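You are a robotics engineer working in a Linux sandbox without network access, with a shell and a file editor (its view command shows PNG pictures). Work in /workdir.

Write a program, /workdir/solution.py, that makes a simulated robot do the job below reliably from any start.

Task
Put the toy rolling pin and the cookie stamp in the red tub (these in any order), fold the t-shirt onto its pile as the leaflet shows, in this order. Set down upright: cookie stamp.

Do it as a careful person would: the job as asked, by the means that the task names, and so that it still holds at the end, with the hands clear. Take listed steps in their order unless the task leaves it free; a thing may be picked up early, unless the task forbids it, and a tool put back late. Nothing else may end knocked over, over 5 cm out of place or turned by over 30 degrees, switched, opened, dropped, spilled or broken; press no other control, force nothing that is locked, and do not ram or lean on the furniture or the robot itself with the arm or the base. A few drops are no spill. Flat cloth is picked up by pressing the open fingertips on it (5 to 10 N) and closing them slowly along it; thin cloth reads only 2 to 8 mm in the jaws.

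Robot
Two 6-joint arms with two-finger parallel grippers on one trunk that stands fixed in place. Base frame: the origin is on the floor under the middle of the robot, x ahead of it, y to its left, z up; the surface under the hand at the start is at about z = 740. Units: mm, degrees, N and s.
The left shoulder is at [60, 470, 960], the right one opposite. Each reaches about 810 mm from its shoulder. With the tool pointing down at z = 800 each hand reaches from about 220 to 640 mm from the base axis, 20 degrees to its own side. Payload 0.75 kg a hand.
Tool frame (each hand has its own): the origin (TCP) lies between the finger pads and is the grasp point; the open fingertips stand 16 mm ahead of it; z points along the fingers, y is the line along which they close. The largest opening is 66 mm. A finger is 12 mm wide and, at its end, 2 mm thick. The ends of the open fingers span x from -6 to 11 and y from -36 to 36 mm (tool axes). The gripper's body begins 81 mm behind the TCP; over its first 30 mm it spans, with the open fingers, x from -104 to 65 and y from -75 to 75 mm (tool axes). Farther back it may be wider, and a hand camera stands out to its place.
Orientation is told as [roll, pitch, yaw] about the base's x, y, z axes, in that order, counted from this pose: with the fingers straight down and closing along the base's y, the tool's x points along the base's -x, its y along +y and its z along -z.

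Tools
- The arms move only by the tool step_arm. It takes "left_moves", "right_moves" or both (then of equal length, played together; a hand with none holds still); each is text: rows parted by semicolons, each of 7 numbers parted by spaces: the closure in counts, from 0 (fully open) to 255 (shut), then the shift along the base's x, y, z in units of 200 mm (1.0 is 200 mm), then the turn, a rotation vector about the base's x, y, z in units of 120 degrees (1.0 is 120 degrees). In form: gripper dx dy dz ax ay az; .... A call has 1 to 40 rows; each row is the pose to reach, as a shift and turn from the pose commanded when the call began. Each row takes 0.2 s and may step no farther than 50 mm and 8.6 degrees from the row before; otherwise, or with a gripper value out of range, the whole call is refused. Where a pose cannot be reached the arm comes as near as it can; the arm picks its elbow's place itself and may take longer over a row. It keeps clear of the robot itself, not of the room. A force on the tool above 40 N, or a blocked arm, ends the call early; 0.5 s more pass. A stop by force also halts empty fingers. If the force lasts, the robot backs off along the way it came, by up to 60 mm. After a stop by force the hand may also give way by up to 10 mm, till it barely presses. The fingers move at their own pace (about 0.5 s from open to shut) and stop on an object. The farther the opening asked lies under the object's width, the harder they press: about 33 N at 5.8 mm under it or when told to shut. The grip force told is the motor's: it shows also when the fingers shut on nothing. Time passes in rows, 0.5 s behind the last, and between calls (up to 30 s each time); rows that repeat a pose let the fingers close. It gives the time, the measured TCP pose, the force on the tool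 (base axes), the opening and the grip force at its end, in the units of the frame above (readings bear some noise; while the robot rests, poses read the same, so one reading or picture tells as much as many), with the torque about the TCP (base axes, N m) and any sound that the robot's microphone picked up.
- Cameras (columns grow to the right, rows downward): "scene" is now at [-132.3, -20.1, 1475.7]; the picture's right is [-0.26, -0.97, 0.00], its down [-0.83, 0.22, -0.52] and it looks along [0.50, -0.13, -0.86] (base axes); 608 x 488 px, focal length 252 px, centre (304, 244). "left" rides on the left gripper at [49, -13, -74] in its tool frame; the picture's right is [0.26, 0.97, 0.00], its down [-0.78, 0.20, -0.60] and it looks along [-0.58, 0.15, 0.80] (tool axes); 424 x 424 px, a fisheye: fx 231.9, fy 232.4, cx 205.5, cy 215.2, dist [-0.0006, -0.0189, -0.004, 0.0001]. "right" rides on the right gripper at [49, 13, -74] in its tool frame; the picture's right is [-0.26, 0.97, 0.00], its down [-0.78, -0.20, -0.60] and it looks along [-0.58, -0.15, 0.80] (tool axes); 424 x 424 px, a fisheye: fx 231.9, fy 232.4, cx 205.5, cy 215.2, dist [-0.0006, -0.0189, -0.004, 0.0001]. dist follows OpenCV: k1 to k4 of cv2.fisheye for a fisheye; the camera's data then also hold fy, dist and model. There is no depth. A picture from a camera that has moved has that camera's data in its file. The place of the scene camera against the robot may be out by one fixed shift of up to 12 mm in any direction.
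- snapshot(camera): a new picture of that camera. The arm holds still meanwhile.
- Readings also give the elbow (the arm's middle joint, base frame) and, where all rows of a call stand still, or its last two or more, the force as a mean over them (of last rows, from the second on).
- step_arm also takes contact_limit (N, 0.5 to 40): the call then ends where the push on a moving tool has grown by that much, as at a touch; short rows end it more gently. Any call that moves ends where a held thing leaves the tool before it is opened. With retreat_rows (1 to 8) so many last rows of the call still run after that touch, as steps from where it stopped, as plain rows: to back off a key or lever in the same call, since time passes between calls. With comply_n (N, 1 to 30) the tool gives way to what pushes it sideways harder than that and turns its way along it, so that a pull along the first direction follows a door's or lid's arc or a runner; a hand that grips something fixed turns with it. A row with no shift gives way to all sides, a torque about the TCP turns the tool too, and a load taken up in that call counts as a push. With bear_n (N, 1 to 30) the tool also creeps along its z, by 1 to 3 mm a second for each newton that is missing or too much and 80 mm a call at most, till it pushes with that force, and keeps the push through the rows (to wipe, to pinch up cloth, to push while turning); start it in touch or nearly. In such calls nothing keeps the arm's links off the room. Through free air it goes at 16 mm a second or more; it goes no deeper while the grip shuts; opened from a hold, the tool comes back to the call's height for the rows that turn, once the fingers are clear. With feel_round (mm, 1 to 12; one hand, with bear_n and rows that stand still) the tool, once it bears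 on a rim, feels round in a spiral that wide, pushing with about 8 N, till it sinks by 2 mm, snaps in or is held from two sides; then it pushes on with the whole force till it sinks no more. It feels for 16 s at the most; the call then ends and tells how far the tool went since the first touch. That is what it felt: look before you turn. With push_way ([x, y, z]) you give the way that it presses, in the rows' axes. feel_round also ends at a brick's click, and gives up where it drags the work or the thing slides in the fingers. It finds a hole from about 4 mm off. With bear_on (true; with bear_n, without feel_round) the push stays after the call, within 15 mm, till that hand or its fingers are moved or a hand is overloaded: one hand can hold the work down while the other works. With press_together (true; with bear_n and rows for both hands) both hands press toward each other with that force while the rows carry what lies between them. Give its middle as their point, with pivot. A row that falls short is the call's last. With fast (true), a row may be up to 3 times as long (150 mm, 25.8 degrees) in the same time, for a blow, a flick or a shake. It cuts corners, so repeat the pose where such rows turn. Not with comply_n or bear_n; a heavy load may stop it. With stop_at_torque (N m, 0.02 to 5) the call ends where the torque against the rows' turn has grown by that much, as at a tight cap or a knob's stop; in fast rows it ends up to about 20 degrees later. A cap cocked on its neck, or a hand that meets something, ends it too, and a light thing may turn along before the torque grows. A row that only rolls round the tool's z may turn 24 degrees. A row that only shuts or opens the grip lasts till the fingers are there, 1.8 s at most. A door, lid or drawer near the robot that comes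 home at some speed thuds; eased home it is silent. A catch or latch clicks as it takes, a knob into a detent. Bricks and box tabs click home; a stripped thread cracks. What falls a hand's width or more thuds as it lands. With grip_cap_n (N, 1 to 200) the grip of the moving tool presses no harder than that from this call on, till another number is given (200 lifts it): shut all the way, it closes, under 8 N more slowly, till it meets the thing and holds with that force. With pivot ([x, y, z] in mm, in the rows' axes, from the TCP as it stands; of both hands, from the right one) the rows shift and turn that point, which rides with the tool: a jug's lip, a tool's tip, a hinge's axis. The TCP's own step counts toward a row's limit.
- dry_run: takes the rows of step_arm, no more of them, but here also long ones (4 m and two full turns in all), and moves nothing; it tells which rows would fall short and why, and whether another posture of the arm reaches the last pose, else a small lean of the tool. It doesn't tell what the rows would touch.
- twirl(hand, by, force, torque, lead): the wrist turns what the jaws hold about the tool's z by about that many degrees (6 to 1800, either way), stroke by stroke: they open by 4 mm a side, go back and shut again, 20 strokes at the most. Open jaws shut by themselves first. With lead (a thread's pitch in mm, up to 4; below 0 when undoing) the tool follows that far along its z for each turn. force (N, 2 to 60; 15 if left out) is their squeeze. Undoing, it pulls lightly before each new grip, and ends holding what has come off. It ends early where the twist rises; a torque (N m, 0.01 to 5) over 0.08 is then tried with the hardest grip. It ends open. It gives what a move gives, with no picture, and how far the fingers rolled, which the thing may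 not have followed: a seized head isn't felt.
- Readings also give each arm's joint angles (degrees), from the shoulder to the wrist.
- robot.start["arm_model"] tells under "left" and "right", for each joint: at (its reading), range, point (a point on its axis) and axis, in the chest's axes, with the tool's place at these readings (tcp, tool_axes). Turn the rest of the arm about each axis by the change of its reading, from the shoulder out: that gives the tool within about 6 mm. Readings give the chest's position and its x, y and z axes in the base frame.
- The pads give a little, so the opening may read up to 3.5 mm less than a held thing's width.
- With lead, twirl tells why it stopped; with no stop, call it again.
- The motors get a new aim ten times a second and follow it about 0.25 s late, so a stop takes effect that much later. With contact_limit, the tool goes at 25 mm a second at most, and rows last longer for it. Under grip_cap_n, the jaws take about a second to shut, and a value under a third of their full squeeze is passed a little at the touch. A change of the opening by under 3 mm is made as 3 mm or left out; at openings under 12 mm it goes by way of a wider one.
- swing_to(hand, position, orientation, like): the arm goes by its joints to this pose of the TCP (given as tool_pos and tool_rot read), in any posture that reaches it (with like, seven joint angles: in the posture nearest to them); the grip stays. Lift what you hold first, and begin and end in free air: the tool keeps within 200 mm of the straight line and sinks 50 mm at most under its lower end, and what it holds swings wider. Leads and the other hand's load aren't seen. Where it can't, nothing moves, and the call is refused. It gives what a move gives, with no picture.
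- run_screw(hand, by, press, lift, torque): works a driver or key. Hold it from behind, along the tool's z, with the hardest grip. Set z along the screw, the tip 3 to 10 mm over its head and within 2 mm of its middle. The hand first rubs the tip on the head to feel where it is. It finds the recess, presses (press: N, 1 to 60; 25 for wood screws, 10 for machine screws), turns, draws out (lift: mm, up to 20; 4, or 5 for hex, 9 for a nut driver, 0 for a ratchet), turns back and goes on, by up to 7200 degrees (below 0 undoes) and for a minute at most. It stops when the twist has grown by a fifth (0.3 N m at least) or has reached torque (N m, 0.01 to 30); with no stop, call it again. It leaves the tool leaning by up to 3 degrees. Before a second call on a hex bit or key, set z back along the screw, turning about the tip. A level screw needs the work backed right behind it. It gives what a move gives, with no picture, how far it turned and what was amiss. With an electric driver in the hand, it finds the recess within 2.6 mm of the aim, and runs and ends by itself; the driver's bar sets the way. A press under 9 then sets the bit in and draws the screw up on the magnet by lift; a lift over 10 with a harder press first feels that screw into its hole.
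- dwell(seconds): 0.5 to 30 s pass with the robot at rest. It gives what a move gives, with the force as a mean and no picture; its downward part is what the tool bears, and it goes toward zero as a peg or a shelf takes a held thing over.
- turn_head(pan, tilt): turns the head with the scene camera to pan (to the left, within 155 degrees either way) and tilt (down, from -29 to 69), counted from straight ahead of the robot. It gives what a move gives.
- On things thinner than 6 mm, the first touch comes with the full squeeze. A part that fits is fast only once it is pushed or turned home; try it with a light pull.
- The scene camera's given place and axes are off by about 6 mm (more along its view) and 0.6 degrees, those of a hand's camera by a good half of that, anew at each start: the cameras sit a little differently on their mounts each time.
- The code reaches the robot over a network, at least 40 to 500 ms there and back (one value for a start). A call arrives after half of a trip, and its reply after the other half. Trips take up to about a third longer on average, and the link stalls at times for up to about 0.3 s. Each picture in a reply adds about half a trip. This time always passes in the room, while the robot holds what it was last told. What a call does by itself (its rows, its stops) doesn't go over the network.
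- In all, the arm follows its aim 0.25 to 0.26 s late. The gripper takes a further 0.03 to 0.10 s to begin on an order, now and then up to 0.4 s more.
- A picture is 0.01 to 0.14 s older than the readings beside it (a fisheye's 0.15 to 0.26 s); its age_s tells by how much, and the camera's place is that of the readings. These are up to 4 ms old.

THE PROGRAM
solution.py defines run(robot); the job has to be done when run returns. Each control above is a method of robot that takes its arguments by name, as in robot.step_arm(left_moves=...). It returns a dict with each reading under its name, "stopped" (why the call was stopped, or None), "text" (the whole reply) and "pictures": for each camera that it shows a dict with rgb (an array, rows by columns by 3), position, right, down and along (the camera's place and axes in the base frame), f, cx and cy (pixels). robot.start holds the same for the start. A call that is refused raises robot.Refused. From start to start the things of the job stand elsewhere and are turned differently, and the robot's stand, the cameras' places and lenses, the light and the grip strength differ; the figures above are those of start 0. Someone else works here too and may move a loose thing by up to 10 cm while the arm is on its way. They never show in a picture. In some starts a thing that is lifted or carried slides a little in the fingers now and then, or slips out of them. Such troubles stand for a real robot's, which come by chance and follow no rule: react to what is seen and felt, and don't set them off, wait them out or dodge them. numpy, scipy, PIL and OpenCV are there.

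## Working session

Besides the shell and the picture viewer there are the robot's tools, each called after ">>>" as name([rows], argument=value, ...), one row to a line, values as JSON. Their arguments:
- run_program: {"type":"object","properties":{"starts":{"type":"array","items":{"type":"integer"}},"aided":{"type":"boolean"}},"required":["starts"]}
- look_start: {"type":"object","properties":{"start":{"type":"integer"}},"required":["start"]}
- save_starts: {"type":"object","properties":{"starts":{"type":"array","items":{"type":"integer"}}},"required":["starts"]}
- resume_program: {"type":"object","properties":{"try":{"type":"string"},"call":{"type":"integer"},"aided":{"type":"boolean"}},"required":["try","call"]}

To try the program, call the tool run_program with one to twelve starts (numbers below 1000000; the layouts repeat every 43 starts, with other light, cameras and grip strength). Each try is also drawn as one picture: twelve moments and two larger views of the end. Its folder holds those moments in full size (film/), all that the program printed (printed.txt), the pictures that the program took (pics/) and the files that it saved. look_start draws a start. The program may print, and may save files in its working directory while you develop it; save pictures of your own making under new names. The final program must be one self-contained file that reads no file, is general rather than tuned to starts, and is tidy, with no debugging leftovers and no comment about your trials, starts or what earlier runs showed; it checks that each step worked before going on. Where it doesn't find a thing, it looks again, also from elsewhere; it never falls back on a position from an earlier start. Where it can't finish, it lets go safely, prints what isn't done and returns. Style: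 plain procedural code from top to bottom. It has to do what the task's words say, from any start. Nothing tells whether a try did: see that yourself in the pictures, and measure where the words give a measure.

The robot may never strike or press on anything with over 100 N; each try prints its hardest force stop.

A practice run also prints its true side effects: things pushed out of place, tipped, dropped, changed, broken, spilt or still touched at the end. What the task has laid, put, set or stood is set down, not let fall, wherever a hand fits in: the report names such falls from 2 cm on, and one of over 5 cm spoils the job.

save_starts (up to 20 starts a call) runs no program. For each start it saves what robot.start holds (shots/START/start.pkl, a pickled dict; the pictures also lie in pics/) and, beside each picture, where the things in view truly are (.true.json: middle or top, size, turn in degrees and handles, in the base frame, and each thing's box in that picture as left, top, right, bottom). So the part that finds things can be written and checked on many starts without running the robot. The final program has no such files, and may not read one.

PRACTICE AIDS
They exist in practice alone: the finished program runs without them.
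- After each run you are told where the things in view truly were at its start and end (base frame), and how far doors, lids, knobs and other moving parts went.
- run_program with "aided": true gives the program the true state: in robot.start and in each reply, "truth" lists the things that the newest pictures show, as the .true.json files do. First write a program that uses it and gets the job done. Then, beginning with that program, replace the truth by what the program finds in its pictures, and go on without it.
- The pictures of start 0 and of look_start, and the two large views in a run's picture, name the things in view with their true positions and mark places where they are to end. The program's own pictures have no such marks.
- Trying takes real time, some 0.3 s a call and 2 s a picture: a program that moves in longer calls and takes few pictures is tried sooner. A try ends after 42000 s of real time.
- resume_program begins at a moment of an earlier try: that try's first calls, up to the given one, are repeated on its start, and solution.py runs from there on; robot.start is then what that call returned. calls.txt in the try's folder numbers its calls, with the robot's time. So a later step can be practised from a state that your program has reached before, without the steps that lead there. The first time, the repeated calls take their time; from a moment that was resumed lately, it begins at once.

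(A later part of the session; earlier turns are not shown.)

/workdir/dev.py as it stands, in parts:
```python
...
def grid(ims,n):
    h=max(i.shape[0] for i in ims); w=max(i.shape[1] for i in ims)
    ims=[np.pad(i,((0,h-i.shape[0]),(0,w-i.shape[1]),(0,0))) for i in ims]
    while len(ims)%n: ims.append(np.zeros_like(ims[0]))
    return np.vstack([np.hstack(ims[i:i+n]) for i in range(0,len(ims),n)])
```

>>> run_program(starts=[1,13,21,15,11,19,0,3,9,10,16,26], aided=true)

```text
start 1: the program ran to its end; ended at 205 s after 115 calls; force stops 0; side effects: none; picture: runs/024_start1/film.png
truly, at the start (base frame, mm): toy rolling pin middle [272.0, 189.0, 756.0], turned -98.0 degrees; kid tub top [455.0, 260.0, 744.0], turned -90.0 degrees; cookie stamp middle [387.0, 145.0, 771.0], turned -105.0 degrees; teal t-shirt middle [455.0, -90.0, 742.0], its own corners (two of the hem, then the upper outer ends) [[237.0, 43.0, 742.0], [264.0, -257.0, 743.0], [576.0, -310.0, 743.0], [536.0, 149.0, 743.0]], the middle of its top edge [634.0, -74.0, 742.0], 100% lying open; red tub middle [455.0, 260.0, 762.0], turned -90.0 degrees
truly, at the end (base frame, mm): toy rolling pin middle [461.0, 243.0, 760.0], turned 5.0 degrees; kid tub top [455.0, 258.0, 744.0], turned -90.0 degrees; cookie stamp middle [396.0, 275.0, 775.0], turned -91.0 degrees; teal t-shirt middle [402.0, -450.0, 798.0], its own corners (two of the hem, then the upper outer ends) [[463.0, -355.0, 761.0], [481.0, -468.0, 782.0], [410.0, -457.0, 796.0], [450.0, -484.0, 810.0]], the middle of its top edge [484.0, -441.0, 785.0], 25% lying open; jam tart middle [315.0, -665.0, 750.0], turned -90.0 degrees; chocolate brownie middle [405.0, -665.0, 751.0], turned -95.0 degrees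; honey bun middle [315.0, -750.0, 752.0], turned -90.0 degrees; folded yellow t-shirt middle [383.0, -456.0, 770.0], turned -81.0 degrees; cake square middle [405.0, -750.0, 752.0], turned -86.0 degrees; folded pink t-shirt middle [388.0, -447.0, 750.0], turned -83.0 degrees; hexagon cake middle [295.0, 660.0, 758.0], turned -90.0 degrees; red tub middle [455.0, 258.0, 762.0], turned -90.0 degrees; white pastry box inner wall middle [390.0, -852.0, 741.0], turned to 0.0 degrees (shut 90.0, open 0.0); white pastry box wall top middle [390.0, -879.0, 741.0], turned to -0.0 degrees (shut 90.0, open 0.0); white pastry box right front ear middle [284.0, -906.0, 741.0], turned to -0.0 degrees (shut 90.0, open 0.0); birthday candle middle [424.0, 720.0, 775.0], turned -90.0 degrees
truly, parts that move: white pastry box inner wall turns from 90 (shut) to 0 (open) degrees: 0 at the start, 0 to 0 on the way, 0 at the end; white pastry box wall top turns from 90 (shut) to 0 (open) degrees: -0 at the start, -0 to -0 on the way, -0 at the end; white pastry box right front ear turns from 90 (shut) to 0 (open) degrees: -0 at the start, -0 to -0 on the way, -0 at the end; white pastry box front wall turns from 90 (shut) to 0 (open) degrees: -0 at the start, -0 to -0 on the way, -0 at the end

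start 13: the program ran to its end; ended at 155 s after 87 calls; force stops 0; side effects: kid tee is still touched; picture: runs/024_start13/film.png
truly, at the start (base frame, mm): toy rolling pin middle [327.0, 151.0, 756.0], turned 67.0 degrees; kid tub top [505.0, 110.0, 744.0], turned -90.0 degrees; cookie stamp middle [442.0, -51.0, 771.0], turned -58.0 degrees; teal t-shirt middle [505.0, -239.0, 742.0], its own corners (two of the hem, then the upper outer ends) [[287.0, -107.0, 742.0], [314.0, -407.0, 743.0], [626.0, -460.0, 743.0], [586.0, -1.0, 743.0]], the middle of its top edge [684.0, -224.0, 742.0], 100% lying open; red tub middle [505.0, 110.0, 762.0], turned -90.0 degrees; folded yellow t-shirt middle [399.0, -598.0, 770.0], turned -88.0 degrees; folded pink t-shirt middle [405.0, -593.0, 750.0], turned -91.0 degrees
truly, at the end (base frame, mm): toy rolling pin middle [503.0, 101.0, 760.0], turned -174.0 degrees; kid tub top [504.0, 106.0, 744.0], turned -90.0 degrees; cookie stamp middle [431.0, 130.0, 775.0], turned -49.0 degrees; teal t-shirt middle [394.0, -169.0, 754.0], its own corners (two of the hem, then the upper outer ends) [[362.0, -215.0, 774.0], [443.0, -176.0, 773.0], [385.0, -121.0, 761.0], [403.0, -202.0, 745.0]], the middle of its top edge [458.0, -246.0, 742.0], 24% lying open; red tub middle [504.0, 106.0, 762.0], turned -90.0 degrees; folded pink t-shirt middle [405.0, -593.0, 750.0], turned -91.0 degrees; folded yellow t-shirt middle [399.0, -598.0, 770.0], turned -88.0 degrees
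TROUBLE the t-shirt did not stay in the fingers

start 21: the program ran to its end; ended at 135 s after 76 calls; force stops 0; side effects: kid tee is still touched; picture: runs/024_start21/film.png
truly, at the start (base frame, mm): toy rolling pin middle [382.0, 135.0, 756.0], turned -76.0 degrees; kid tub top [555.0, 110.0, 744.0], turned -90.0 degrees; cookie stamp middle [438.0, 4.0, 771.0], turned -82.0 degrees; teal t-shirt middle [555.0, -239.0, 742.0], its own corners (two of the hem, then the upper outer ends) [[337.0, -107.0, 742.0], [364.0, -407.0, 743.0], [676.0, -460.0, 743.0], [636.0, -1.0, 743.0]], the middle of its top edge [734.0, -224.0, 742.0], 100% lying open; red tub middle [555.0, 110.0, 762.0], turned -90.0 degrees
truly, at the end (base frame, mm): toy rolling pin middle [577.0, 95.0, 760.0], turned 9.0 degrees; kid tub top [567.0, 107.0, 744.0], turned -91.0 degrees; cookie stamp middle [502.0, 124.0, 775.0], turned -75.0 degrees; teal t-shirt middle [710.0, -231.0, 986.0], its own corners (two of the hem, then the upper outer ends) [[698.0, -32.0, 1036.0], [669.0, -36.0, 866.0], [718.0, -329.0, 788.0], [755.0, -300.0, 968.0]], the middle of its top edge [766.0, -398.0, 1012.0], 14% lying open; red tub middle [567.0, 107.0, 762.0], turned -91.0 degrees; t-shirt leaflet middle [775.0, -700.0, 873.0], turned -93.0 degrees
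TROUBLE the t-shirt did not stay in the fingers

start 15: the program ran to its end; ended at 204 s after 105 calls; force stops 0; side effects: none; picture: runs/024_start15/film.png
truly, at the start (base frame, mm): toy rolling pin middle [323.0, 146.0, 756.0], turned -106.0 degrees; kid tub top [505.0, 210.0, 744.0], turned -90.0 degrees; cookie stamp middle [461.0, 61.0, 771.0], turned -70.0 degrees; teal t-shirt middle [505.0, -140.0, 742.0], its own corners (two of the hem, then the upper outer ends) [[287.0, -7.0, 742.0], [314.0, -307.0, 743.0], [626.0, -360.0, 743.0], [586.0, 99.0, 743.0]], the middle of its top edge [684.0, -124.0, 742.0], 100% lying open; red tub middle [505.0, 210.0, 762.0], turned -90.0 degrees; folded yellow t-shirt middle [399.0, -442.0, 770.0], turned -89.0 degrees; folded pink t-shirt middle [405.0, -437.0, 750.0], turned -91.0 degrees
truly, at the end (base frame, mm): toy rolling pin middle [509.0, 189.0, 760.0], turned 3.0 degrees; kid tub top [506.0, 204.0, 744.0], turned -89.0 degrees; cookie stamp middle [435.0, 223.0, 775.0], turned -58.0 degrees; teal t-shirt middle [409.0, -451.0, 798.0], its own corners (two of the hem, then the upper outer ends) [[491.0, -420.0, 782.0], [485.0, -480.0, 782.0], [414.0, -474.0, 786.0], [431.0, -498.0, 808.0]], the middle of its top edge [503.0, -469.0, 799.0], 24% lying open; jam tart middle [365.0, -715.0, 750.0], turned -90.0 degrees; hexagon cake middle [345.0, 610.0, 758.0], turned -90.0 degrees; folded yellow t-shirt middle [399.0, -442.0, 770.0], turned -89.0 degrees; chocolate brownie middle [455.0, -715.0, 751.0], turned -95.0 degrees; honey bun middle [365.0, -800.0, 752.0], turned -90.0 degrees; folded pink t-shirt middle [405.0, -437.0, 750.0], turned -91.0 degrees; cake square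 middle [455.0, -800.0, 752.0], turned -86.0 degrees; hexagon cake middle [345.0, 700.0, 758.0], turned -90.0 degrees; birthday candle middle [474.0, 670.0, 775.0], turned -90.0 degrees; red tub middle [506.0, 204.0, 762.0], turned -89.0 degrees; birthday candle middle [474.0, 720.0, 775.0], turned -90.0 degrees; low wooden block middle [450.0, 720.0, 753.0], turned -90.0 degrees
truly, parts that move: white pastry box inner wall turns from 90 (shut) to 0 (open) degrees: 0 at the start, 0 to 0 on the way, 0 at the end; white pastry box right front ear turns from 90 (shut) to 0 (open) degrees: -0 at the start, -0 to -0 on the way, -0 at the end; white pastry box wall top turns from 90 (shut) to 0 (open) degrees: -0 at the start, -0 to -0 on the way, -0 at the end; white pastry box front wall turns from 90 (shut) to 0 (open) degrees: -0 at the start, -0 to -0 on the way, -0 at the end

start 11: the program ran to its end; ended at 45 s after 37 calls; force stops 0; side effects: kid pin on the floor; picture: runs/024_start11/film.png
truly, at the start (base frame, mm): toy rolling pin middle [354.0, 167.0, 756.0], turned -96.0 degrees; kid tub top [555.0, 160.0, 744.0], turned -90.0 degrees; cookie stamp middle [430.0, 37.0, 771.0], turned -104.0 degrees; teal t-shirt middle [555.0, -189.0, 742.0], its own corners (two of the hem, then the upper outer ends) [[337.0, -57.0, 742.0], [364.0, -357.0, 743.0], [676.0, -410.0, 743.0], [635.0, 49.0, 743.0]], the middle of its top edge [734.0, -174.0, 742.0], 100% lying open; red tub middle [555.0, 160.0, 762.0], turned -90.0 degrees
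truly, at the end (base frame, mm): toy rolling pin middle [230.0, 297.0, 16.0], turned -172.0 degrees; kid tub top [555.0, 161.0, 744.0], turned -90.0 degrees; cookie stamp middle [492.0, 186.0, 775.0], turned -88.0 degrees; teal t-shirt middle [555.0, -189.0, 742.0], its own corners (two of the hem, then the upper outer ends) [[337.0, -57.0, 742.0], [364.0, -357.0, 743.0], [676.0, -410.0, 743.0], [635.0, 49.0, 743.0]], the middle of its top edge [734.0, -174.0, 742.0], 100% lying open; folded yellow t-shirt middle [454.0, -583.0, 770.0], turned -85.0 degrees; hexagon cake middle [395.0, 560.0, 758.0], turned -90.0 degrees; folded pink t-shirt middle [460.0, -576.0, 750.0], turned -88.0 degrees; jam tart middle [415.0, -765.0, 750.0], turned -90.0 degrees; hexagon cake middle [395.0, 650.0, 758.0], turned -90.0 degrees; chocolate brownie middle [505.0, -765.0, 751.0], turned -95.0 degrees; honey bun middle [415.0, -850.0, 752.0], turned -90.0 degrees; birthday candle middle [524.0, 620.0, 775.0], turned -90.0 degrees; cake square middle [505.0, -850.0, 752.0], turned -86.0 degrees; low wooden block middle [500.0, 670.0, 753.0], turned -90.0 degrees; birthday candle middle [524.0, 670.0, 775.0], turned -90.0 degrees; t-shirt leaflet middle [705.0, -652.0, 873.0], turned -90.0 degrees
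TROUBLE the rolling pin is not to be seen

start 19: the program ran to its end; ended at 224 s after 111 calls; force stops 0; side effects: none; picture: runs/024_start19/film.png
truly, at the start (base frame, mm): toy rolling pin middle [284.0, 159.0, 756.0], turned -68.0 degrees; kid tub top [455.0, 160.0, 744.0], turned -90.0 degrees; cookie stamp middle [306.0, -7.0, 771.0], turned -73.0 degrees; teal t-shirt middle [455.0, -190.0, 742.0], its own corners (two of the hem, then the upper outer ends) [[237.0, -57.0, 742.0], [264.0, -357.0, 743.0], [576.0, -410.0, 743.0], [536.0, 49.0, 743.0]], the middle of its top edge [634.0, -174.0, 742.0], 100% lying open; red tub middle [455.0, 160.0, 762.0], turned -90.0 degrees
truly, at the end (base frame, mm): toy rolling pin middle [462.0, 153.0, 760.0], turned 6.0 degrees; kid tub top [455.0, 160.0, 744.0], turned -90.0 degrees; cookie stamp middle [384.0, 177.0, 775.0], turned -52.0 degrees; teal t-shirt middle [388.0, -567.0, 800.0], its own corners (two of the hem, then the upper outer ends) [[439.0, -491.0, 801.0], [460.0, -561.0, 782.0], [439.0, -608.0, 800.0], [409.0, -567.0, 811.0]], the middle of its top edge [465.0, -541.0, 794.0], 23% lying open; folded yellow t-shirt middle [384.0, -552.0, 770.0], turned -67.0 degrees; folded pink t-shirt middle [386.0, -541.0, 750.0], turned -69.0 degrees; hexagon cake middle [295.0, 560.0, 758.0], turned -90.0 degrees; jam tart middle [315.0, -765.0, 750.0], turned -90.0 degrees; chocolate brownie middle [405.0, -765.0, 751.0], turned -95.0 degrees; birthday candle middle [424.0, 620.0, 775.0], turned -90.0 degrees; hexagon cake middle [295.0, 650.0, 758.0], turned -90.0 degrees; honey bun middle [315.0, -850.0, 752.0], turned -90.0 degrees; birthday candle middle [424.0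, 670.0, 775.0], turned -90.0 degrees; cake square middle [405.0, -850.0, 752.0], turned -86.0 degrees; low wooden block middle [400.0, 670.0, 753.0], turned -90.0 degrees; t-shirt leaflet middle [668.0, -669.0, 873.0], turned -89.0 degrees
truly, parts that move: white pastry box inner wall turns from 90 (shut) to 0 (open) degrees: 0 at the start, 0 to 0 on the way, 0 at the end; white pastry box wall top turns from 90 (shut) to 0 (open) degrees: -0 at the start, -0 to -0 on the way, -0 at the end

start 0: the program ran to its end; ended at 203 s after 113 calls; force stops 0; side effects: none; picture: runs/024_start0/film.png
truly, at the start (base frame, mm): toy rolling pin middle [337.0, 117.0, 756.0], turned -70.0 degrees; kid tub top [505.0, 110.0, 744.0], turned -90.0 degrees; cookie stamp middle [446.0, -34.0, 771.0], turned -109.0 degrees; teal t-shirt middle [505.0, -239.0, 742.0], its own corners (two of the hem, then the upper outer ends) [[287.0, -107.0, 742.0], [314.0, -407.0, 743.0], [626.0, -460.0, 743.0], [586.0, -1.0, 743.0]], the middle of its top edge [684.0, -224.0, 742.0], 100% lying open; red tub middle [505.0, 110.0, 762.0], turned -90.0 degrees; hexagon cake middle [345.0, 510.0, 758.0], turned -90.0 degrees
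truly, at the end (base frame, mm): toy rolling pin middle [500.0, 98.0, 760.0], turned 6.0 degrees; kid tub top [505.0, 110.0, 744.0], turned -90.0 degrees; cookie stamp middle [440.0, 129.0, 775.0], turned -100.0 degrees; teal t-shirt middle [419.0, -574.0, 801.0], its own corners (two of the hem, then the upper outer ends) [[481.0, -469.0, 783.0], [505.0, -590.0, 782.0], [407.0, -528.0, 801.0], [442.0, -600.0, 809.0]], the middle of its top edge [520.0, -590.0, 804.0], 24% lying open; hexagon cake middle [345.0, 510.0, 758.0], turned -90.0 degrees; folded yellow t-shirt middle [425.0, -575.0, 770.0], turned -74.0 degrees; hexagon cake middle [345.0, 600.0, 758.0], turned -90.0 degrees; folded pink t-shirt middle [429.0, -565.0, 750.0], turned -77.0 degrees; birthday candle middle [474.0, 570.0, 775.0], turned -90.0 degrees; jam tart middle [365.0, -815.0, 750.0], turned -90.0 degrees; low wooden block middle [450.0, 620.0, 753.0], turned -90.0 degrees; chocolate brownie middle [455.0, -815.0, 751.0], turned -95.0 degrees; honey bun middle [365.0, -900.0, 752.0], turned -90.0 degrees; cake square middle [455.0, -900.0, 752.0], turned -86.0 degrees
truly, parts that move: white pastry box inner wall turns from 90 (shut) to 0 (open) degrees: 0 at the start, 0 to 0 on the way, 0 at the end

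start 3: the program ran to its end; ended at 212 s after 108 calls; force stops 0; side effects: none; picture: runs/024_start3/film.png
truly, at the start (base frame, mm): toy rolling pin middle [371.0, 156.0, 756.0], turned 79.0 degrees; kid tub top [555.0, 160.0, 744.0], turned -90.0 degrees; cookie stamp middle [440.0, -7.0, 771.0], turned -114.0 degrees; teal t-shirt middle [555.0, -190.0, 742.0], its own corners (two of the hem, then the upper outer ends) [[337.0, -57.0, 742.0], [364.0, -357.0, 743.0], [676.0, -410.0, 743.0], [636.0, 49.0, 743.0]], the middle of its top edge [734.0, -174.0, 742.0], 100% lying open; red tub middle [555.0, 160.0, 762.0], turned -90.0 degrees
truly, at the end (base frame, mm): toy rolling pin middle [570.0, 143.0, 760.0], turned -177.0 degrees; kid tub top [555.0, 157.0, 744.0], turned -90.0 degrees; cookie stamp middle [497.0, 176.0, 775.0], turned -96.0 degrees; teal t-shirt middle [468.0, -528.0, 798.0], its own corners (two of the hem, then the upper outer ends) [[571.0, -494.0, 792.0], [539.0, -603.0, 779.0], [503.0, -582.0, 798.0], [468.0, -553.0, 805.0]], the middle of its top edge [537.0, -531.0, 798.0], 26% lying open; hexagon cake middle [395.0, 560.0, 758.0], turned -90.0 degrees; folded yellow t-shirt middle [469.0, -518.0, 770.0], turned -108.0 degrees; jam tart middle [415.0, -765.0, 750.0], turned -90.0 degrees; folded pink t-shirt middle [472.0, -515.0, 750.0], turned -111.0 degrees; hexagon cake middle [395.0, 650.0, 758.0], turned -90.0 degrees; chocolate brownie middle [505.0, -765.0, 751.0], turned -95.0 degrees; honey bun middle [415.0, -850.0, 752.0], turned -90.0 degrees; cake square middle [505.0, -850.0, 752.0], turned -86.0 degrees; low wooden block middle [500.0, 670.0, 753.0], turned -90.0 degrees

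start 9: the program ran to its end; ended at 202 s after 111 calls; force stops 0; side effects: none; picture: runs/024_start9/film.png
truly, at the start (base frame, mm): toy rolling pin middle [283.0, 204.0, 756.0], turned -87.0 degrees; kid tub top [455.0, 260.0, 744.0], turned -90.0 degrees; cookie stamp middle [396.0, 107.0, 771.0], turned -99.0 degrees; teal t-shirt middle [455.0, -90.0, 742.0], its own corners (two of the hem, then the upper outer ends) [[237.0, 43.0, 742.0], [264.0, -257.0, 743.0], [576.0, -310.0, 743.0], [536.0, 149.0, 743.0]], the middle of its top edge [634.0, -74.0, 742.0], 100% lying open; red tub middle [455.0, 260.0, 762.0], turned -90.0 degrees
truly, at the end (base frame, mm): toy rolling pin middle [468.0, 247.0, 760.0], turned 5.0 degrees; kid tub top [456.0, 260.0, 744.0], turned -91.0 degrees; cookie stamp middle [393.0, 287.0, 775.0], turned -85.0 degrees; teal t-shirt middle [352.0, -417.0, 798.0], its own corners (two of the hem, then the upper outer ends) [[427.0, -377.0, 785.0], [434.0, -462.0, 782.0], [347.0, -373.0, 793.0], [365.0, -477.0, 796.0]], the middle of its top edge [446.0, -451.0, 793.0], 25% lying open; jam tart middle [315.0, -665.0, 750.0], turned -90.0 degrees; chocolate brownie middle [405.0, -665.0, 751.0], turned -95.0 degrees; honey bun middle [315.0, -750.0, 752.0], turned -90.0 degrees; cake square middle [405.0, -750.0, 752.0], turned -86.0 degrees; folded yellow t-shirt middle [363.0, -420.0, 770.0], turned -97.0 degrees; folded pink t-shirt middle [368.0, -416.0, 750.0], turned -99.0 degrees; hexagon cake middle [295.0, 660.0, 758.0], turned -90.0 degrees; red tub middle [456.0, 260.0, 762.0], turned -91.0 degrees; white pastry box inner wall middle [390.0, -852.0, 741.0], turned to 0.0 degrees (shut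 90.0, open 0.0); t-shirt leaflet middle [629.0, -558.0, 873.0], turned -89.0 degrees; white pastry box wall top middle [390.0, -879.0, 741.0], turned to -0.0 degrees (shut 90.0, open 0.0); white pastry box right front ear middle [284.0, -906.0, 741.0], turned to -0.0 degrees (shut 90.0, open 0.0)
truly, parts that move: white pastry box inner wall turns from 90 (shut) to 0 (open) degrees: 0 at the start, 0 to 0 on the way, 0 at the end; white pastry box wall top turns from 90 (shut) to 0 (open) degrees: -0 at the start, -0 to -0 on the way, -0 at the end; white pastry box right front ear turns from 90 (shut) to 0 (open) degrees: -0 at the start, -0 to -0 on the way, -0 at the end; white pastry box front wall turns from 90 (shut) to 0 (open) degrees: -0 at the start, -0 to -0 on the way, -0 at the end

start 10: the program ran to its end; ended at 200 s after 111 calls; force stops 0; side effects: none; picture: runs/024_start10/film.png
truly, at the start (base frame, mm): toy rolling pin middle [327.0, 166.0, 756.0], turned 119.0 degrees; kid tub top [505.0, 160.0, 744.0], turned -90.0 degrees; cookie stamp middle [368.0, 19.0, 771.0], turned -51.0 degrees; teal t-shirt middle [505.0, -190.0, 742.0], its own corners (two of the hem, then the upper outer ends) [[287.0, -57.0, 742.0], [314.0, -357.0, 743.0], [626.0, -410.0, 743.0], [586.0, 49.0, 743.0]], the middle of its top edge [684.0, -174.0, 742.0], 100% lying open; red tub middle [505.0, 160.0, 762.0], turned -90.0 degrees
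truly, at the end (base frame, mm): toy rolling pin middle [517.0, 149.0, 760.0], turned -173.0 degrees; kid tub top [505.0, 160.0, 744.0], turned -90.0 degrees; cookie stamp middle [441.0, 181.0, 775.0], turned -33.0 degrees; teal t-shirt middle [420.0, -584.0, 802.0], its own corners (two of the hem, then the upper outer ends) [[494.0, -541.0, 782.0], [486.0, -633.0, 791.0], [428.0, -549.0, 811.0], [442.0, -626.0, 806.0]], the middle of its top edge [509.0, -602.0, 785.0], 23% lying open; folded yellow t-shirt middle [414.0, -588.0, 770.0], turned -89.0 degrees; hexagon cake middle [345.0, 560.0, 758.0], turned -90.0 degrees; folded pink t-shirt middle [420.0, -583.0, 750.0], turned -91.0 degrees; jam tart middle [365.0, -765.0, 750.0], turned -90.0 degrees; chocolate brownie middle [455.0, -765.0, 751.0], turned -95.0 degrees; hexagon cake middle [345.0, 650.0, 758.0], turned -90.0 degrees; honey bun middle [365.0, -850.0, 752.0], turned -90.0 degrees; cake square middle [455.0, -850.0, 752.0], turned -86.0 degrees; low wooden block middle [450.0, 670.0, 753.0], turned -90.0 degrees; red tub middle [505.0, 160.0, 762.0], turned -90.0 degrees; white pastry box inner wall middle [440.0, -952.0, 741.0], turned to 0.0 degrees (shut 90.0, open 0.0); t-shirt leaflet middle [706.0, -704.0, 873.0], turned -86.0 degrees
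truly, parts that move: white pastry box inner wall turns from 90 (shut) to 0 (open) degrees: 0 at the start, 0 to 0 on the way, 0 at the end; white pastry box wall top turns from 90 (shut) to 0 (open) degrees: -0 at the start, -0 to -0 on the way, -0 at the end

start 16: the program ran to its end; ended at 208 s after 108 calls; force stops 0; side effects: none; picture: runs/024_start16/film.png
truly, at the start (base frame, mm): toy rolling pin middle [282.0, 118.0, 756.0], turned -81.0 degrees; kid tub top [455.0, 160.0, 744.0], turned -90.0 degrees; cookie stamp middle [383.0, 33.0, 771.0], turned -99.0 degrees; teal t-shirt middle [455.0, -190.0, 742.0], its own corners (two of the hem, then the upper outer ends) [[237.0, -57.0, 742.0], [264.0, -357.0, 743.0], [576.0, -410.0, 743.0], [536.0, 49.0, 743.0]], the middle of its top edge [634.0, -174.0, 742.0], 100% lying open; red tub middle [455.0, 160.0, 762.0], turned -90.0 degrees
truly, at the end (base frame, mm): toy rolling pin middle [455.0, 141.0, 760.0], turned 6.0 degrees; kid tub top [455.0, 154.0, 744.0], turned -89.0 degrees; cookie stamp middle [386.0, 173.0, 775.0], turned -88.0 degrees; teal t-shirt middle [392.0, -537.0, 798.0], its own corners (two of the hem, then the upper outer ends) [[493.0, -529.0, 773.0], [435.0, -631.0, 782.0], [396.0, -504.0, 804.0], [419.0, -585.0, 797.0]], the middle of its top edge [459.0, -614.0, 795.0], 26% lying open; folded yellow t-shirt middle [383.0, -550.0, 770.0], turned -118.0 degrees; folded pink t-shirt middle [385.0, -547.0, 750.0], turned -120.0 degrees; hexagon cake middle [295.0, 560.0, 758.0], turned -90.0 degrees; jam tart middle [315.0, -765.0, 750.0], turned -90.0 degrees; chocolate brownie middle [405.0, -765.0, 751.0], turned -95.0 degrees; hexagon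 cake middle [295.0, 650.0, 758.0], turned -90.0 degrees; honey bun middle [315.0, -850.0, 752.0], turned -90.0 degrees; cake square middle [405.0, -850.0, 752.0], turned -86.0 degrees; low wooden block middle [400.0, 670.0, 753.0], turned -90.0 degrees; t-shirt leaflet middle [647.0, -669.0, 873.0], turned -84.0 degrees; red tub middle [455.0, 154.0, 762.0], turned -89.0 degrees; white pastry box inner wall middle [390.0, -952.0, 741.0], turned to 0.0 degrees (shut 90.0, open 0.0)
truly, parts that move: white pastry box inner wall turns from 90 (shut) to 0 (open) degrees: 0 at the start, 0 to 0 on the way, 0 at the end; white pastry box wall top turns from 90 (shut) to 0 (open) degrees: -0 at the start, -0 to -0 on the way, -0 at the end

start 26: the program ran to its end; ended at 166 s after 88 calls; force stops 0; side effects: kid tee is still touched; picture: runs/024_start26/film.png
truly, at the start (base frame, mm): toy rolling pin middle [313.0, 90.0, 756.0], turned -92.0 degrees; kid tub top [505.0, 210.0, 744.0], turned -90.0 degrees; cookie stamp middle [445.0, 102.0, 771.0], turned -78.0 degrees; teal t-shirt middle [505.0, -140.0, 742.0], its own corners (two of the hem, then the upper outer ends) [[287.0, -7.0, 742.0], [314.0, -307.0, 743.0], [626.0, -360.0, 743.0], [586.0, 99.0, 743.0]], the middle of its top edge [684.0, -124.0, 742.0], 100% lying open; red tub middle [505.0, 210.0, 762.0], turned -90.0 degrees
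truly, at the end (base frame, mm): toy rolling pin middle [519.0, 196.0, 760.0], turned 5.0 degrees; kid tub top [505.0, 210.0, 744.0], turned -90.0 degrees; cookie stamp middle [439.0, 229.0, 775.0], turned -66.0 degrees; teal t-shirt middle [363.0, -98.0, 757.0], its own corners (two of the hem, then the upper outer ends) [[340.0, -143.0, 792.0], [418.0, -112.0, 774.0], [371.0, -84.0, 762.0], [376.0, -100.0, 753.0]], the middle of its top edge [431.0, -165.0, 745.0], 20% lying open; folded pink t-shirt middle [408.0, -452.0, 750.0], turned -102.0 degrees; folded yellow t-shirt middle [403.0, -456.0, 770.0], turned -99.0 degrees; red tub middle [505.0, 210.0, 762.0], turned -90.0 degrees
truly, parts that move: white pastry box inner wall turns from 90 (shut) to 0 (open) degrees: 0 at the start, 0 to 0 on the way, 0 at the end; white pastry box right front ear turns from 90 (shut) to 0 (open) degrees: -0 at the start, -0 to -0 on the way, -0 at the end; white pastry box wall top turns from 90 (shut) to 0 (open) degrees: -0 at the start, -0 to -0 on the way, -0 at the end; white pastry box front wall turns from 90 (shut) to 0 (open) degrees: -0 at the start, -0 to -0 on the way, -0 at the end
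TROUBLE the t-shirt did not stay in the fingers
```

```bash
cd /workdir; cat > views.py <<'E'
"python3 views.py cols glob... (S=scale)"
import sys,os
from dev import *
fs=[f for g in sys.argv[2:] for f in sorted(glob.glob('runs/'+g))]; ims=[]; S=float(os.environ.get('S',1))
for f in fs:
    im=cv2.imread(f)
    if '/pics/' in f and 'scene' not in f: im=im[::-1,::-1].copy()
    if os.environ.get('C'): c=int(os.environ['C']); im=im[:,c:-c].copy()
    if S!=1: im=cv2.resize(im,None,fx=S,fy=S,interpolation=cv2.INTER_AREA)
    cv2.putText(im,f[5:].replace('start','').replace('view_','').replace('.png','').replace('pics/',''),(2,14),0,.5,(0,255,255),1); ims.append(im)
cv2.imwrite('v/a.png',grid(ims,int(sys.argv[1])))
E
for d in runs/024_*; do echo ${d#*start} $(grep JOB $d/log.txt | cut -c14- | sed 's/); upto.*//') '|' $(grep "N second" $d/log.txt | cut -c12-) '|' $(grep -E "  T " $d/log.txt | awk '{printf "%s ",$5}'); done; S=.8 python3 views.py 4 '024*/view_1.png'; cp v/a.png v/b.png; S=.8 python3 views.py 4 '024*/view_2.png'
```

```text
0 f=.7,point=(8,-9),dy=42,ws=32,cs=20,ui=20 | -90 242 {l: 48,r: 132} [330,-86,0] [283,-17,0] [233,185,0] | 767 788 804 837
1 point=(0,-24),dy=-85,ws=50,cs=10,ui=12 | -89 228 {l: 34,r: 111} [312,-94,0] [261,-28,0] [216,181,0] | 762 780 791 838
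10 cs=25,hi=-25 | -89 231 {l: 41,r: 128} [318,-102,0] [273,-30,0] [224,185,0] | 766 771 787 832
11 f=.5,point=(8,-9),dy=42,ws=32,cs=15 | |
13 point=(0,-10),ws=32,cs=20,lean=20 | -88 233 {l: 23,r: 131} [319,-74,0] [280,-19,0] [202,180,0] | 769 775
15 f=.5,point=(14,-16),dy=-48,ws=40,cs=15 | -89 232 {l: 41,r: 98} [316,-97,0] [266,-26,0] [222,184,0] | 766 785 789 829
16 point=(0,-18),ws=44,cs=30,ui=20 | -89 238 {l: 41,r: 133} [327,-92,0] [278,-23,0] [223,188,0] | 766 779 798 831
19 f=1,point=(10,-75),ws=36,cs=5 | -88 234 {l: 31,r: 78} [331,-86,0] [280,-23,0] [210,183,0] | 769 773 802 833
21 point=(0,-24),dy=-85,ws=36,cs=25 | |
26 cs=10,ui=12 | -90 238 {l: 38,r: 112} [301,-115,0] [268,-37,0] [223,173,0] | 784 780
3 f=1,point=(0,-60),ws=32,cs=15,ui=12 | -89 225 {l: 36,r: 70} [306,-104,0] [262,-32,0] [218,179,0] | 767 768 794 844
9 cs=25 | -87 233 {l: 42,r: 125} [320,-104,0] [271,-32,0] [217,183,0] | 770 771 792 839
```

View /workdir/v/b.png

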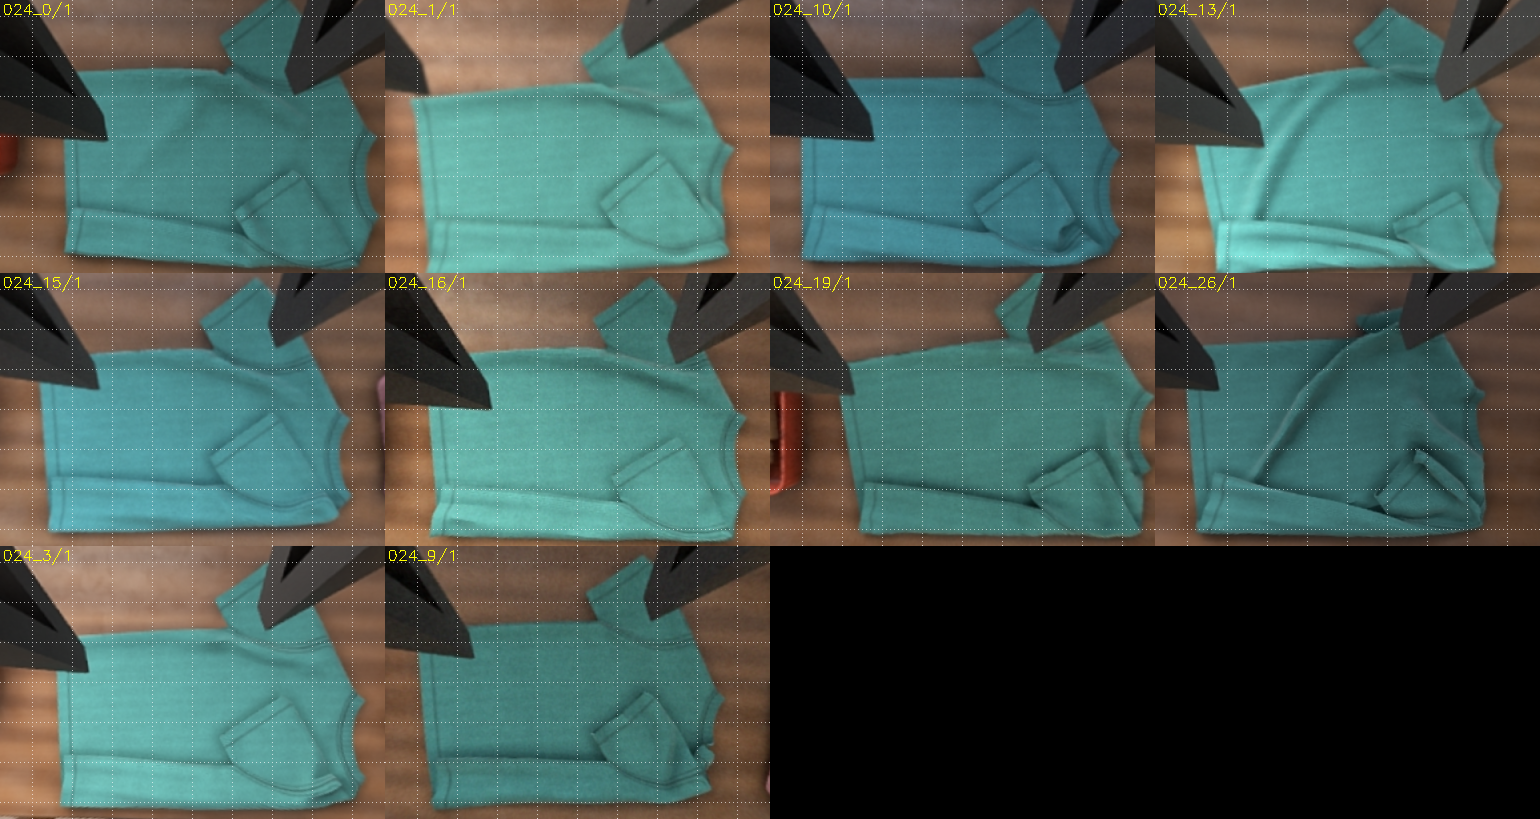

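View /workdir/v/a.png

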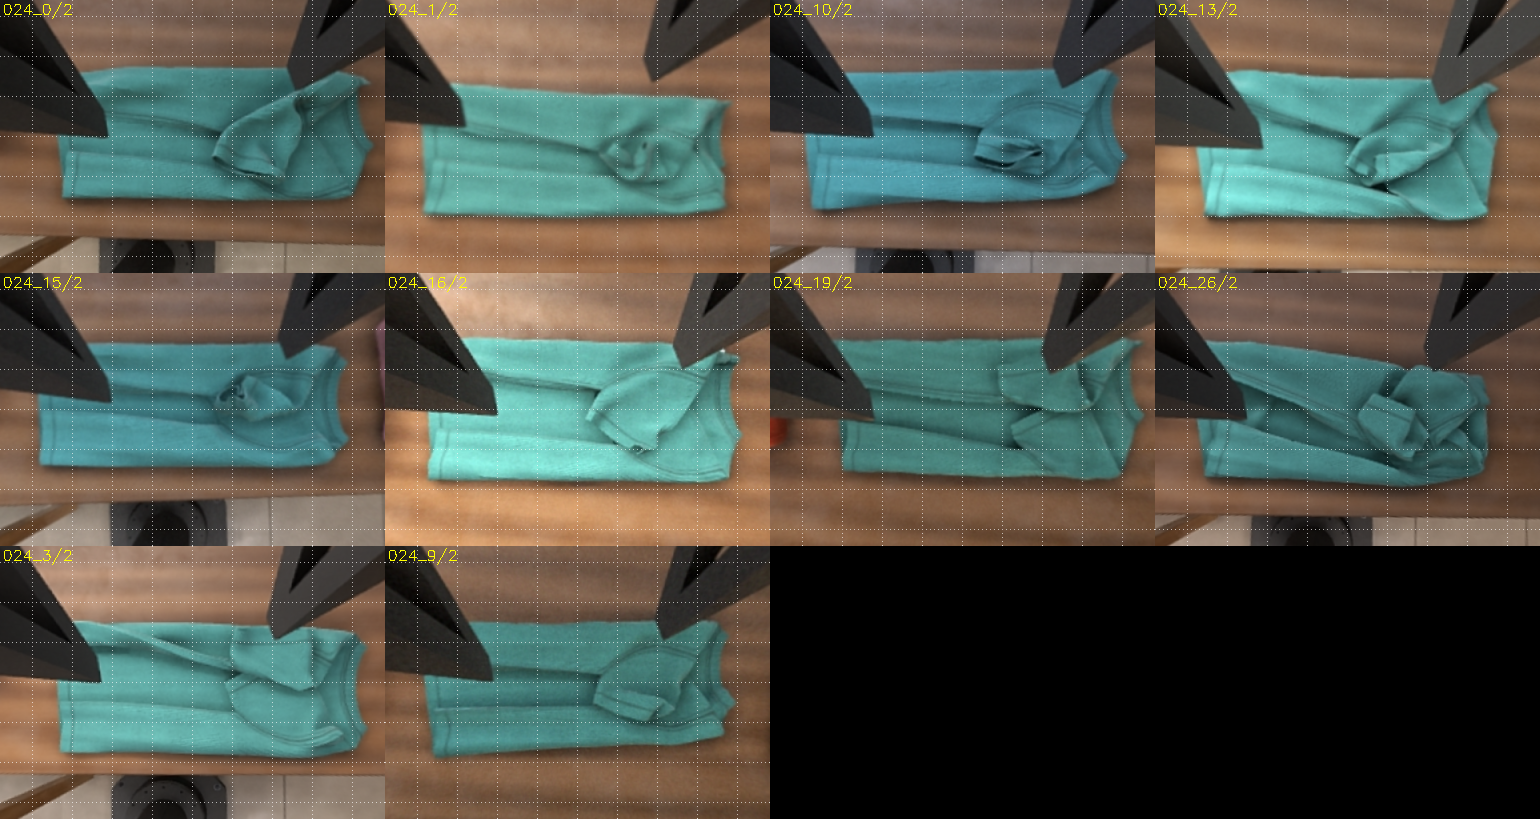

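```bash
cd /workdir; C=90 python3 views.py 4 '024*/view_3.png'; cp v/a.png v/b.png; C=90 python3 views.py 4 '024*/view_4.png'; for d in runs/024_*; do echo ${d#*start} $(grep -E "N (hem|apex|packet)" $d/log.txt | cut -c4-); done; for s in 13 26 21; do echo == $s; tail -5 runs/024_start$s/log.txt | cut -c1-260; done; echo == 11; grep -E "pick|set_in|close_on" runs/024_start11/log.txt | tail -9 | cut -c1-230
```

```text
0 hem -88 164 398 {l: [321,-28,742],r: [450,-10,742]} apex 139 222 228 packet 3 191 167
1 hem -94 156 380 {l: [314,115,742],r: [453,116,742]} apex 70 286 301 packet -3 179 181
10 hem -87 166 399 {l: [317,-5,742],r: [455,12,742]} apex 184 192 198 packet 11 199 190
11
13 hem -90 173 382 {l: [334,-38,742],r: [489,-14,742]} apex 138 212 221
15 hem -91 159 394 {l: [316,60,742],r: [443,61,742]} apex 139 239 239 packet -3 187 192
16 hem -89 178 399 {l: [316,10,742],r: [465,24,742]} apex 148 213 230 packet 3 197 197
19 hem -90 167 390 {l: [340,20,742],r: [480,36,742]} apex 143 214 216 packet -2 188 176
21
26 hem -94 163 385 {l: [302,68,742],r: [440,103,742]} apex 88 258 268
3 hem -92 166 386 {l: [354,-3,742],r: [499,-5,742]} apex 160 203 205 packet -5 182 177
9 hem -87 164 398 {l: [308,91,742],r: [453,109,742]} apex 96 273 286 packet -4 187 192
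== 13
  ! near carry<fold_hem_up 0 12 146 [2,1]
#87 155 [1721] carry<fold_hem_up l [335,-218,768,-90,41,-41] e [4,5,0] F [-1,10,5] w 4.8 q [75,70,0,43,-65,30,35] 
#87 155 [1721] carry<fold_hem_up r [465,-185,768,90,0,35] e [-1,-1,2] F [2,2,4] w 4.1 q [22,37,0,99,51,42,-107] 
  !> left hand out of reach, approached as far as the arm can: row 12 (row 12: joint 2 at its end (1 is at the shoulder); short by 6.0 mm and 1.0 degrees)
TROUBLE the t-shirt did not stay in the fingers
== 26
  ! near carry<fold_hem_up 0 12 152 [2,1]
#88 166 [1751] carry<fold_hem_up l [299,-163,768,-94,31,-17] e [-1,6,5] F [-1,6,2] w 2.8 q [77,67,0,36,-30,59,-5] 
#88 166 [1751] carry<fold_hem_up r [427,-117,768,76,2,35] e [-1,1,-3] F [1,1,4] w 2.4 q [33,36,0,102,57,33,-90] 
  !> left hand out of reach, approached as far as the arm can: row 12 (row 12: the arm would meet the robot's body; short by 8.0 mm and 1.0 degrees)
TROUBLE the t-shirt did not stay in the fingers
== 21
  ! short carry<turn_down_first_side left -13 [664,-62,1077,-81,63,-55,0]
#76 135 [607] carry<turn_down_first_side l [664,-62,1077,-81,63,-55] e [-6,-4,2] F [-5,3,1] w 3.1 q [42,63,0,15,-2,18,-38] 
#76 135 [607] carry<turn_down_first_side r [731,-377,1077,-78,45,6] e [1,8,4] F [3,3,3] w 3.6 q [8,42,0,30,1,64,85] 
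  !> left hand out of reach, approached as far as the arm can: row 32 (row 32: the arm is stretched; short by 4.0 mm and 1.0 degrees)
TROUBLE the t-shirt did not stay in the fingers
== 11
#11 14 [15] set_in_tub<put_toys_in_tub l [494,182,788,-34,11,-7] e [0,1,-1] F [2,-1,2] w 27.5 q [34,36,0,88,0,44,0] 
#12 15 [16] set_in_tub<put_toys_in_tub l [494,182,776,-34,11,-7] e [1,1,1] F [1,-1,2] w 27.5 q [34,38,0,88,0,42,0] 
#13 17 [18] set_in_tub<put_toys_in_tub l [494,182,835,-34,11,-7] e [4,-1,6] F [0,0,-3] w 40.6 q [34,32,0,85,0,50,1] 
#19 26 [28] pick<put_toys_in_tub l [357,181,797,-96,-1,-10] e [-3,2,0] F [2,0,1] w 57.0 q [40,22,0,110,12,42,-64] 
  M10 #20 pick<put_toys_in_tub [355,171,756] 84 d [0,5] fit 0.85
#21 27 [29] pick<put_toys_in_tub l [354,164,747,-96,-1,-13] e [1,0,-1] F [1,0,1] w 57.0 q [41,31,0,110,18,34,-70] 
#22 29 [31] close_on<pick l [354,164,747,-96,-1,-13] e [0,0,-2] F [0,1,4] w 30.4 q [41,31,0,110,18,34,-69] 
#23 30 [33] set_in_tub<put_toys_in_tub l [354,164,825,-96,-1,-13] e [3,-3,0] F [0,1,-4] w 30.4 q [41,21,0,108,14,45,-64] 
#24 33 [36] set_in_tub<put_toys_in_tub l [469,146,825,4,10,1] e [-24,2,1] F [2,-2,0] w 0.0 q [41,32,0,86,-4,55,29] !! stopped in row 11 (left hand): the held thing left the tool; the commanded pose is now the measured one
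```

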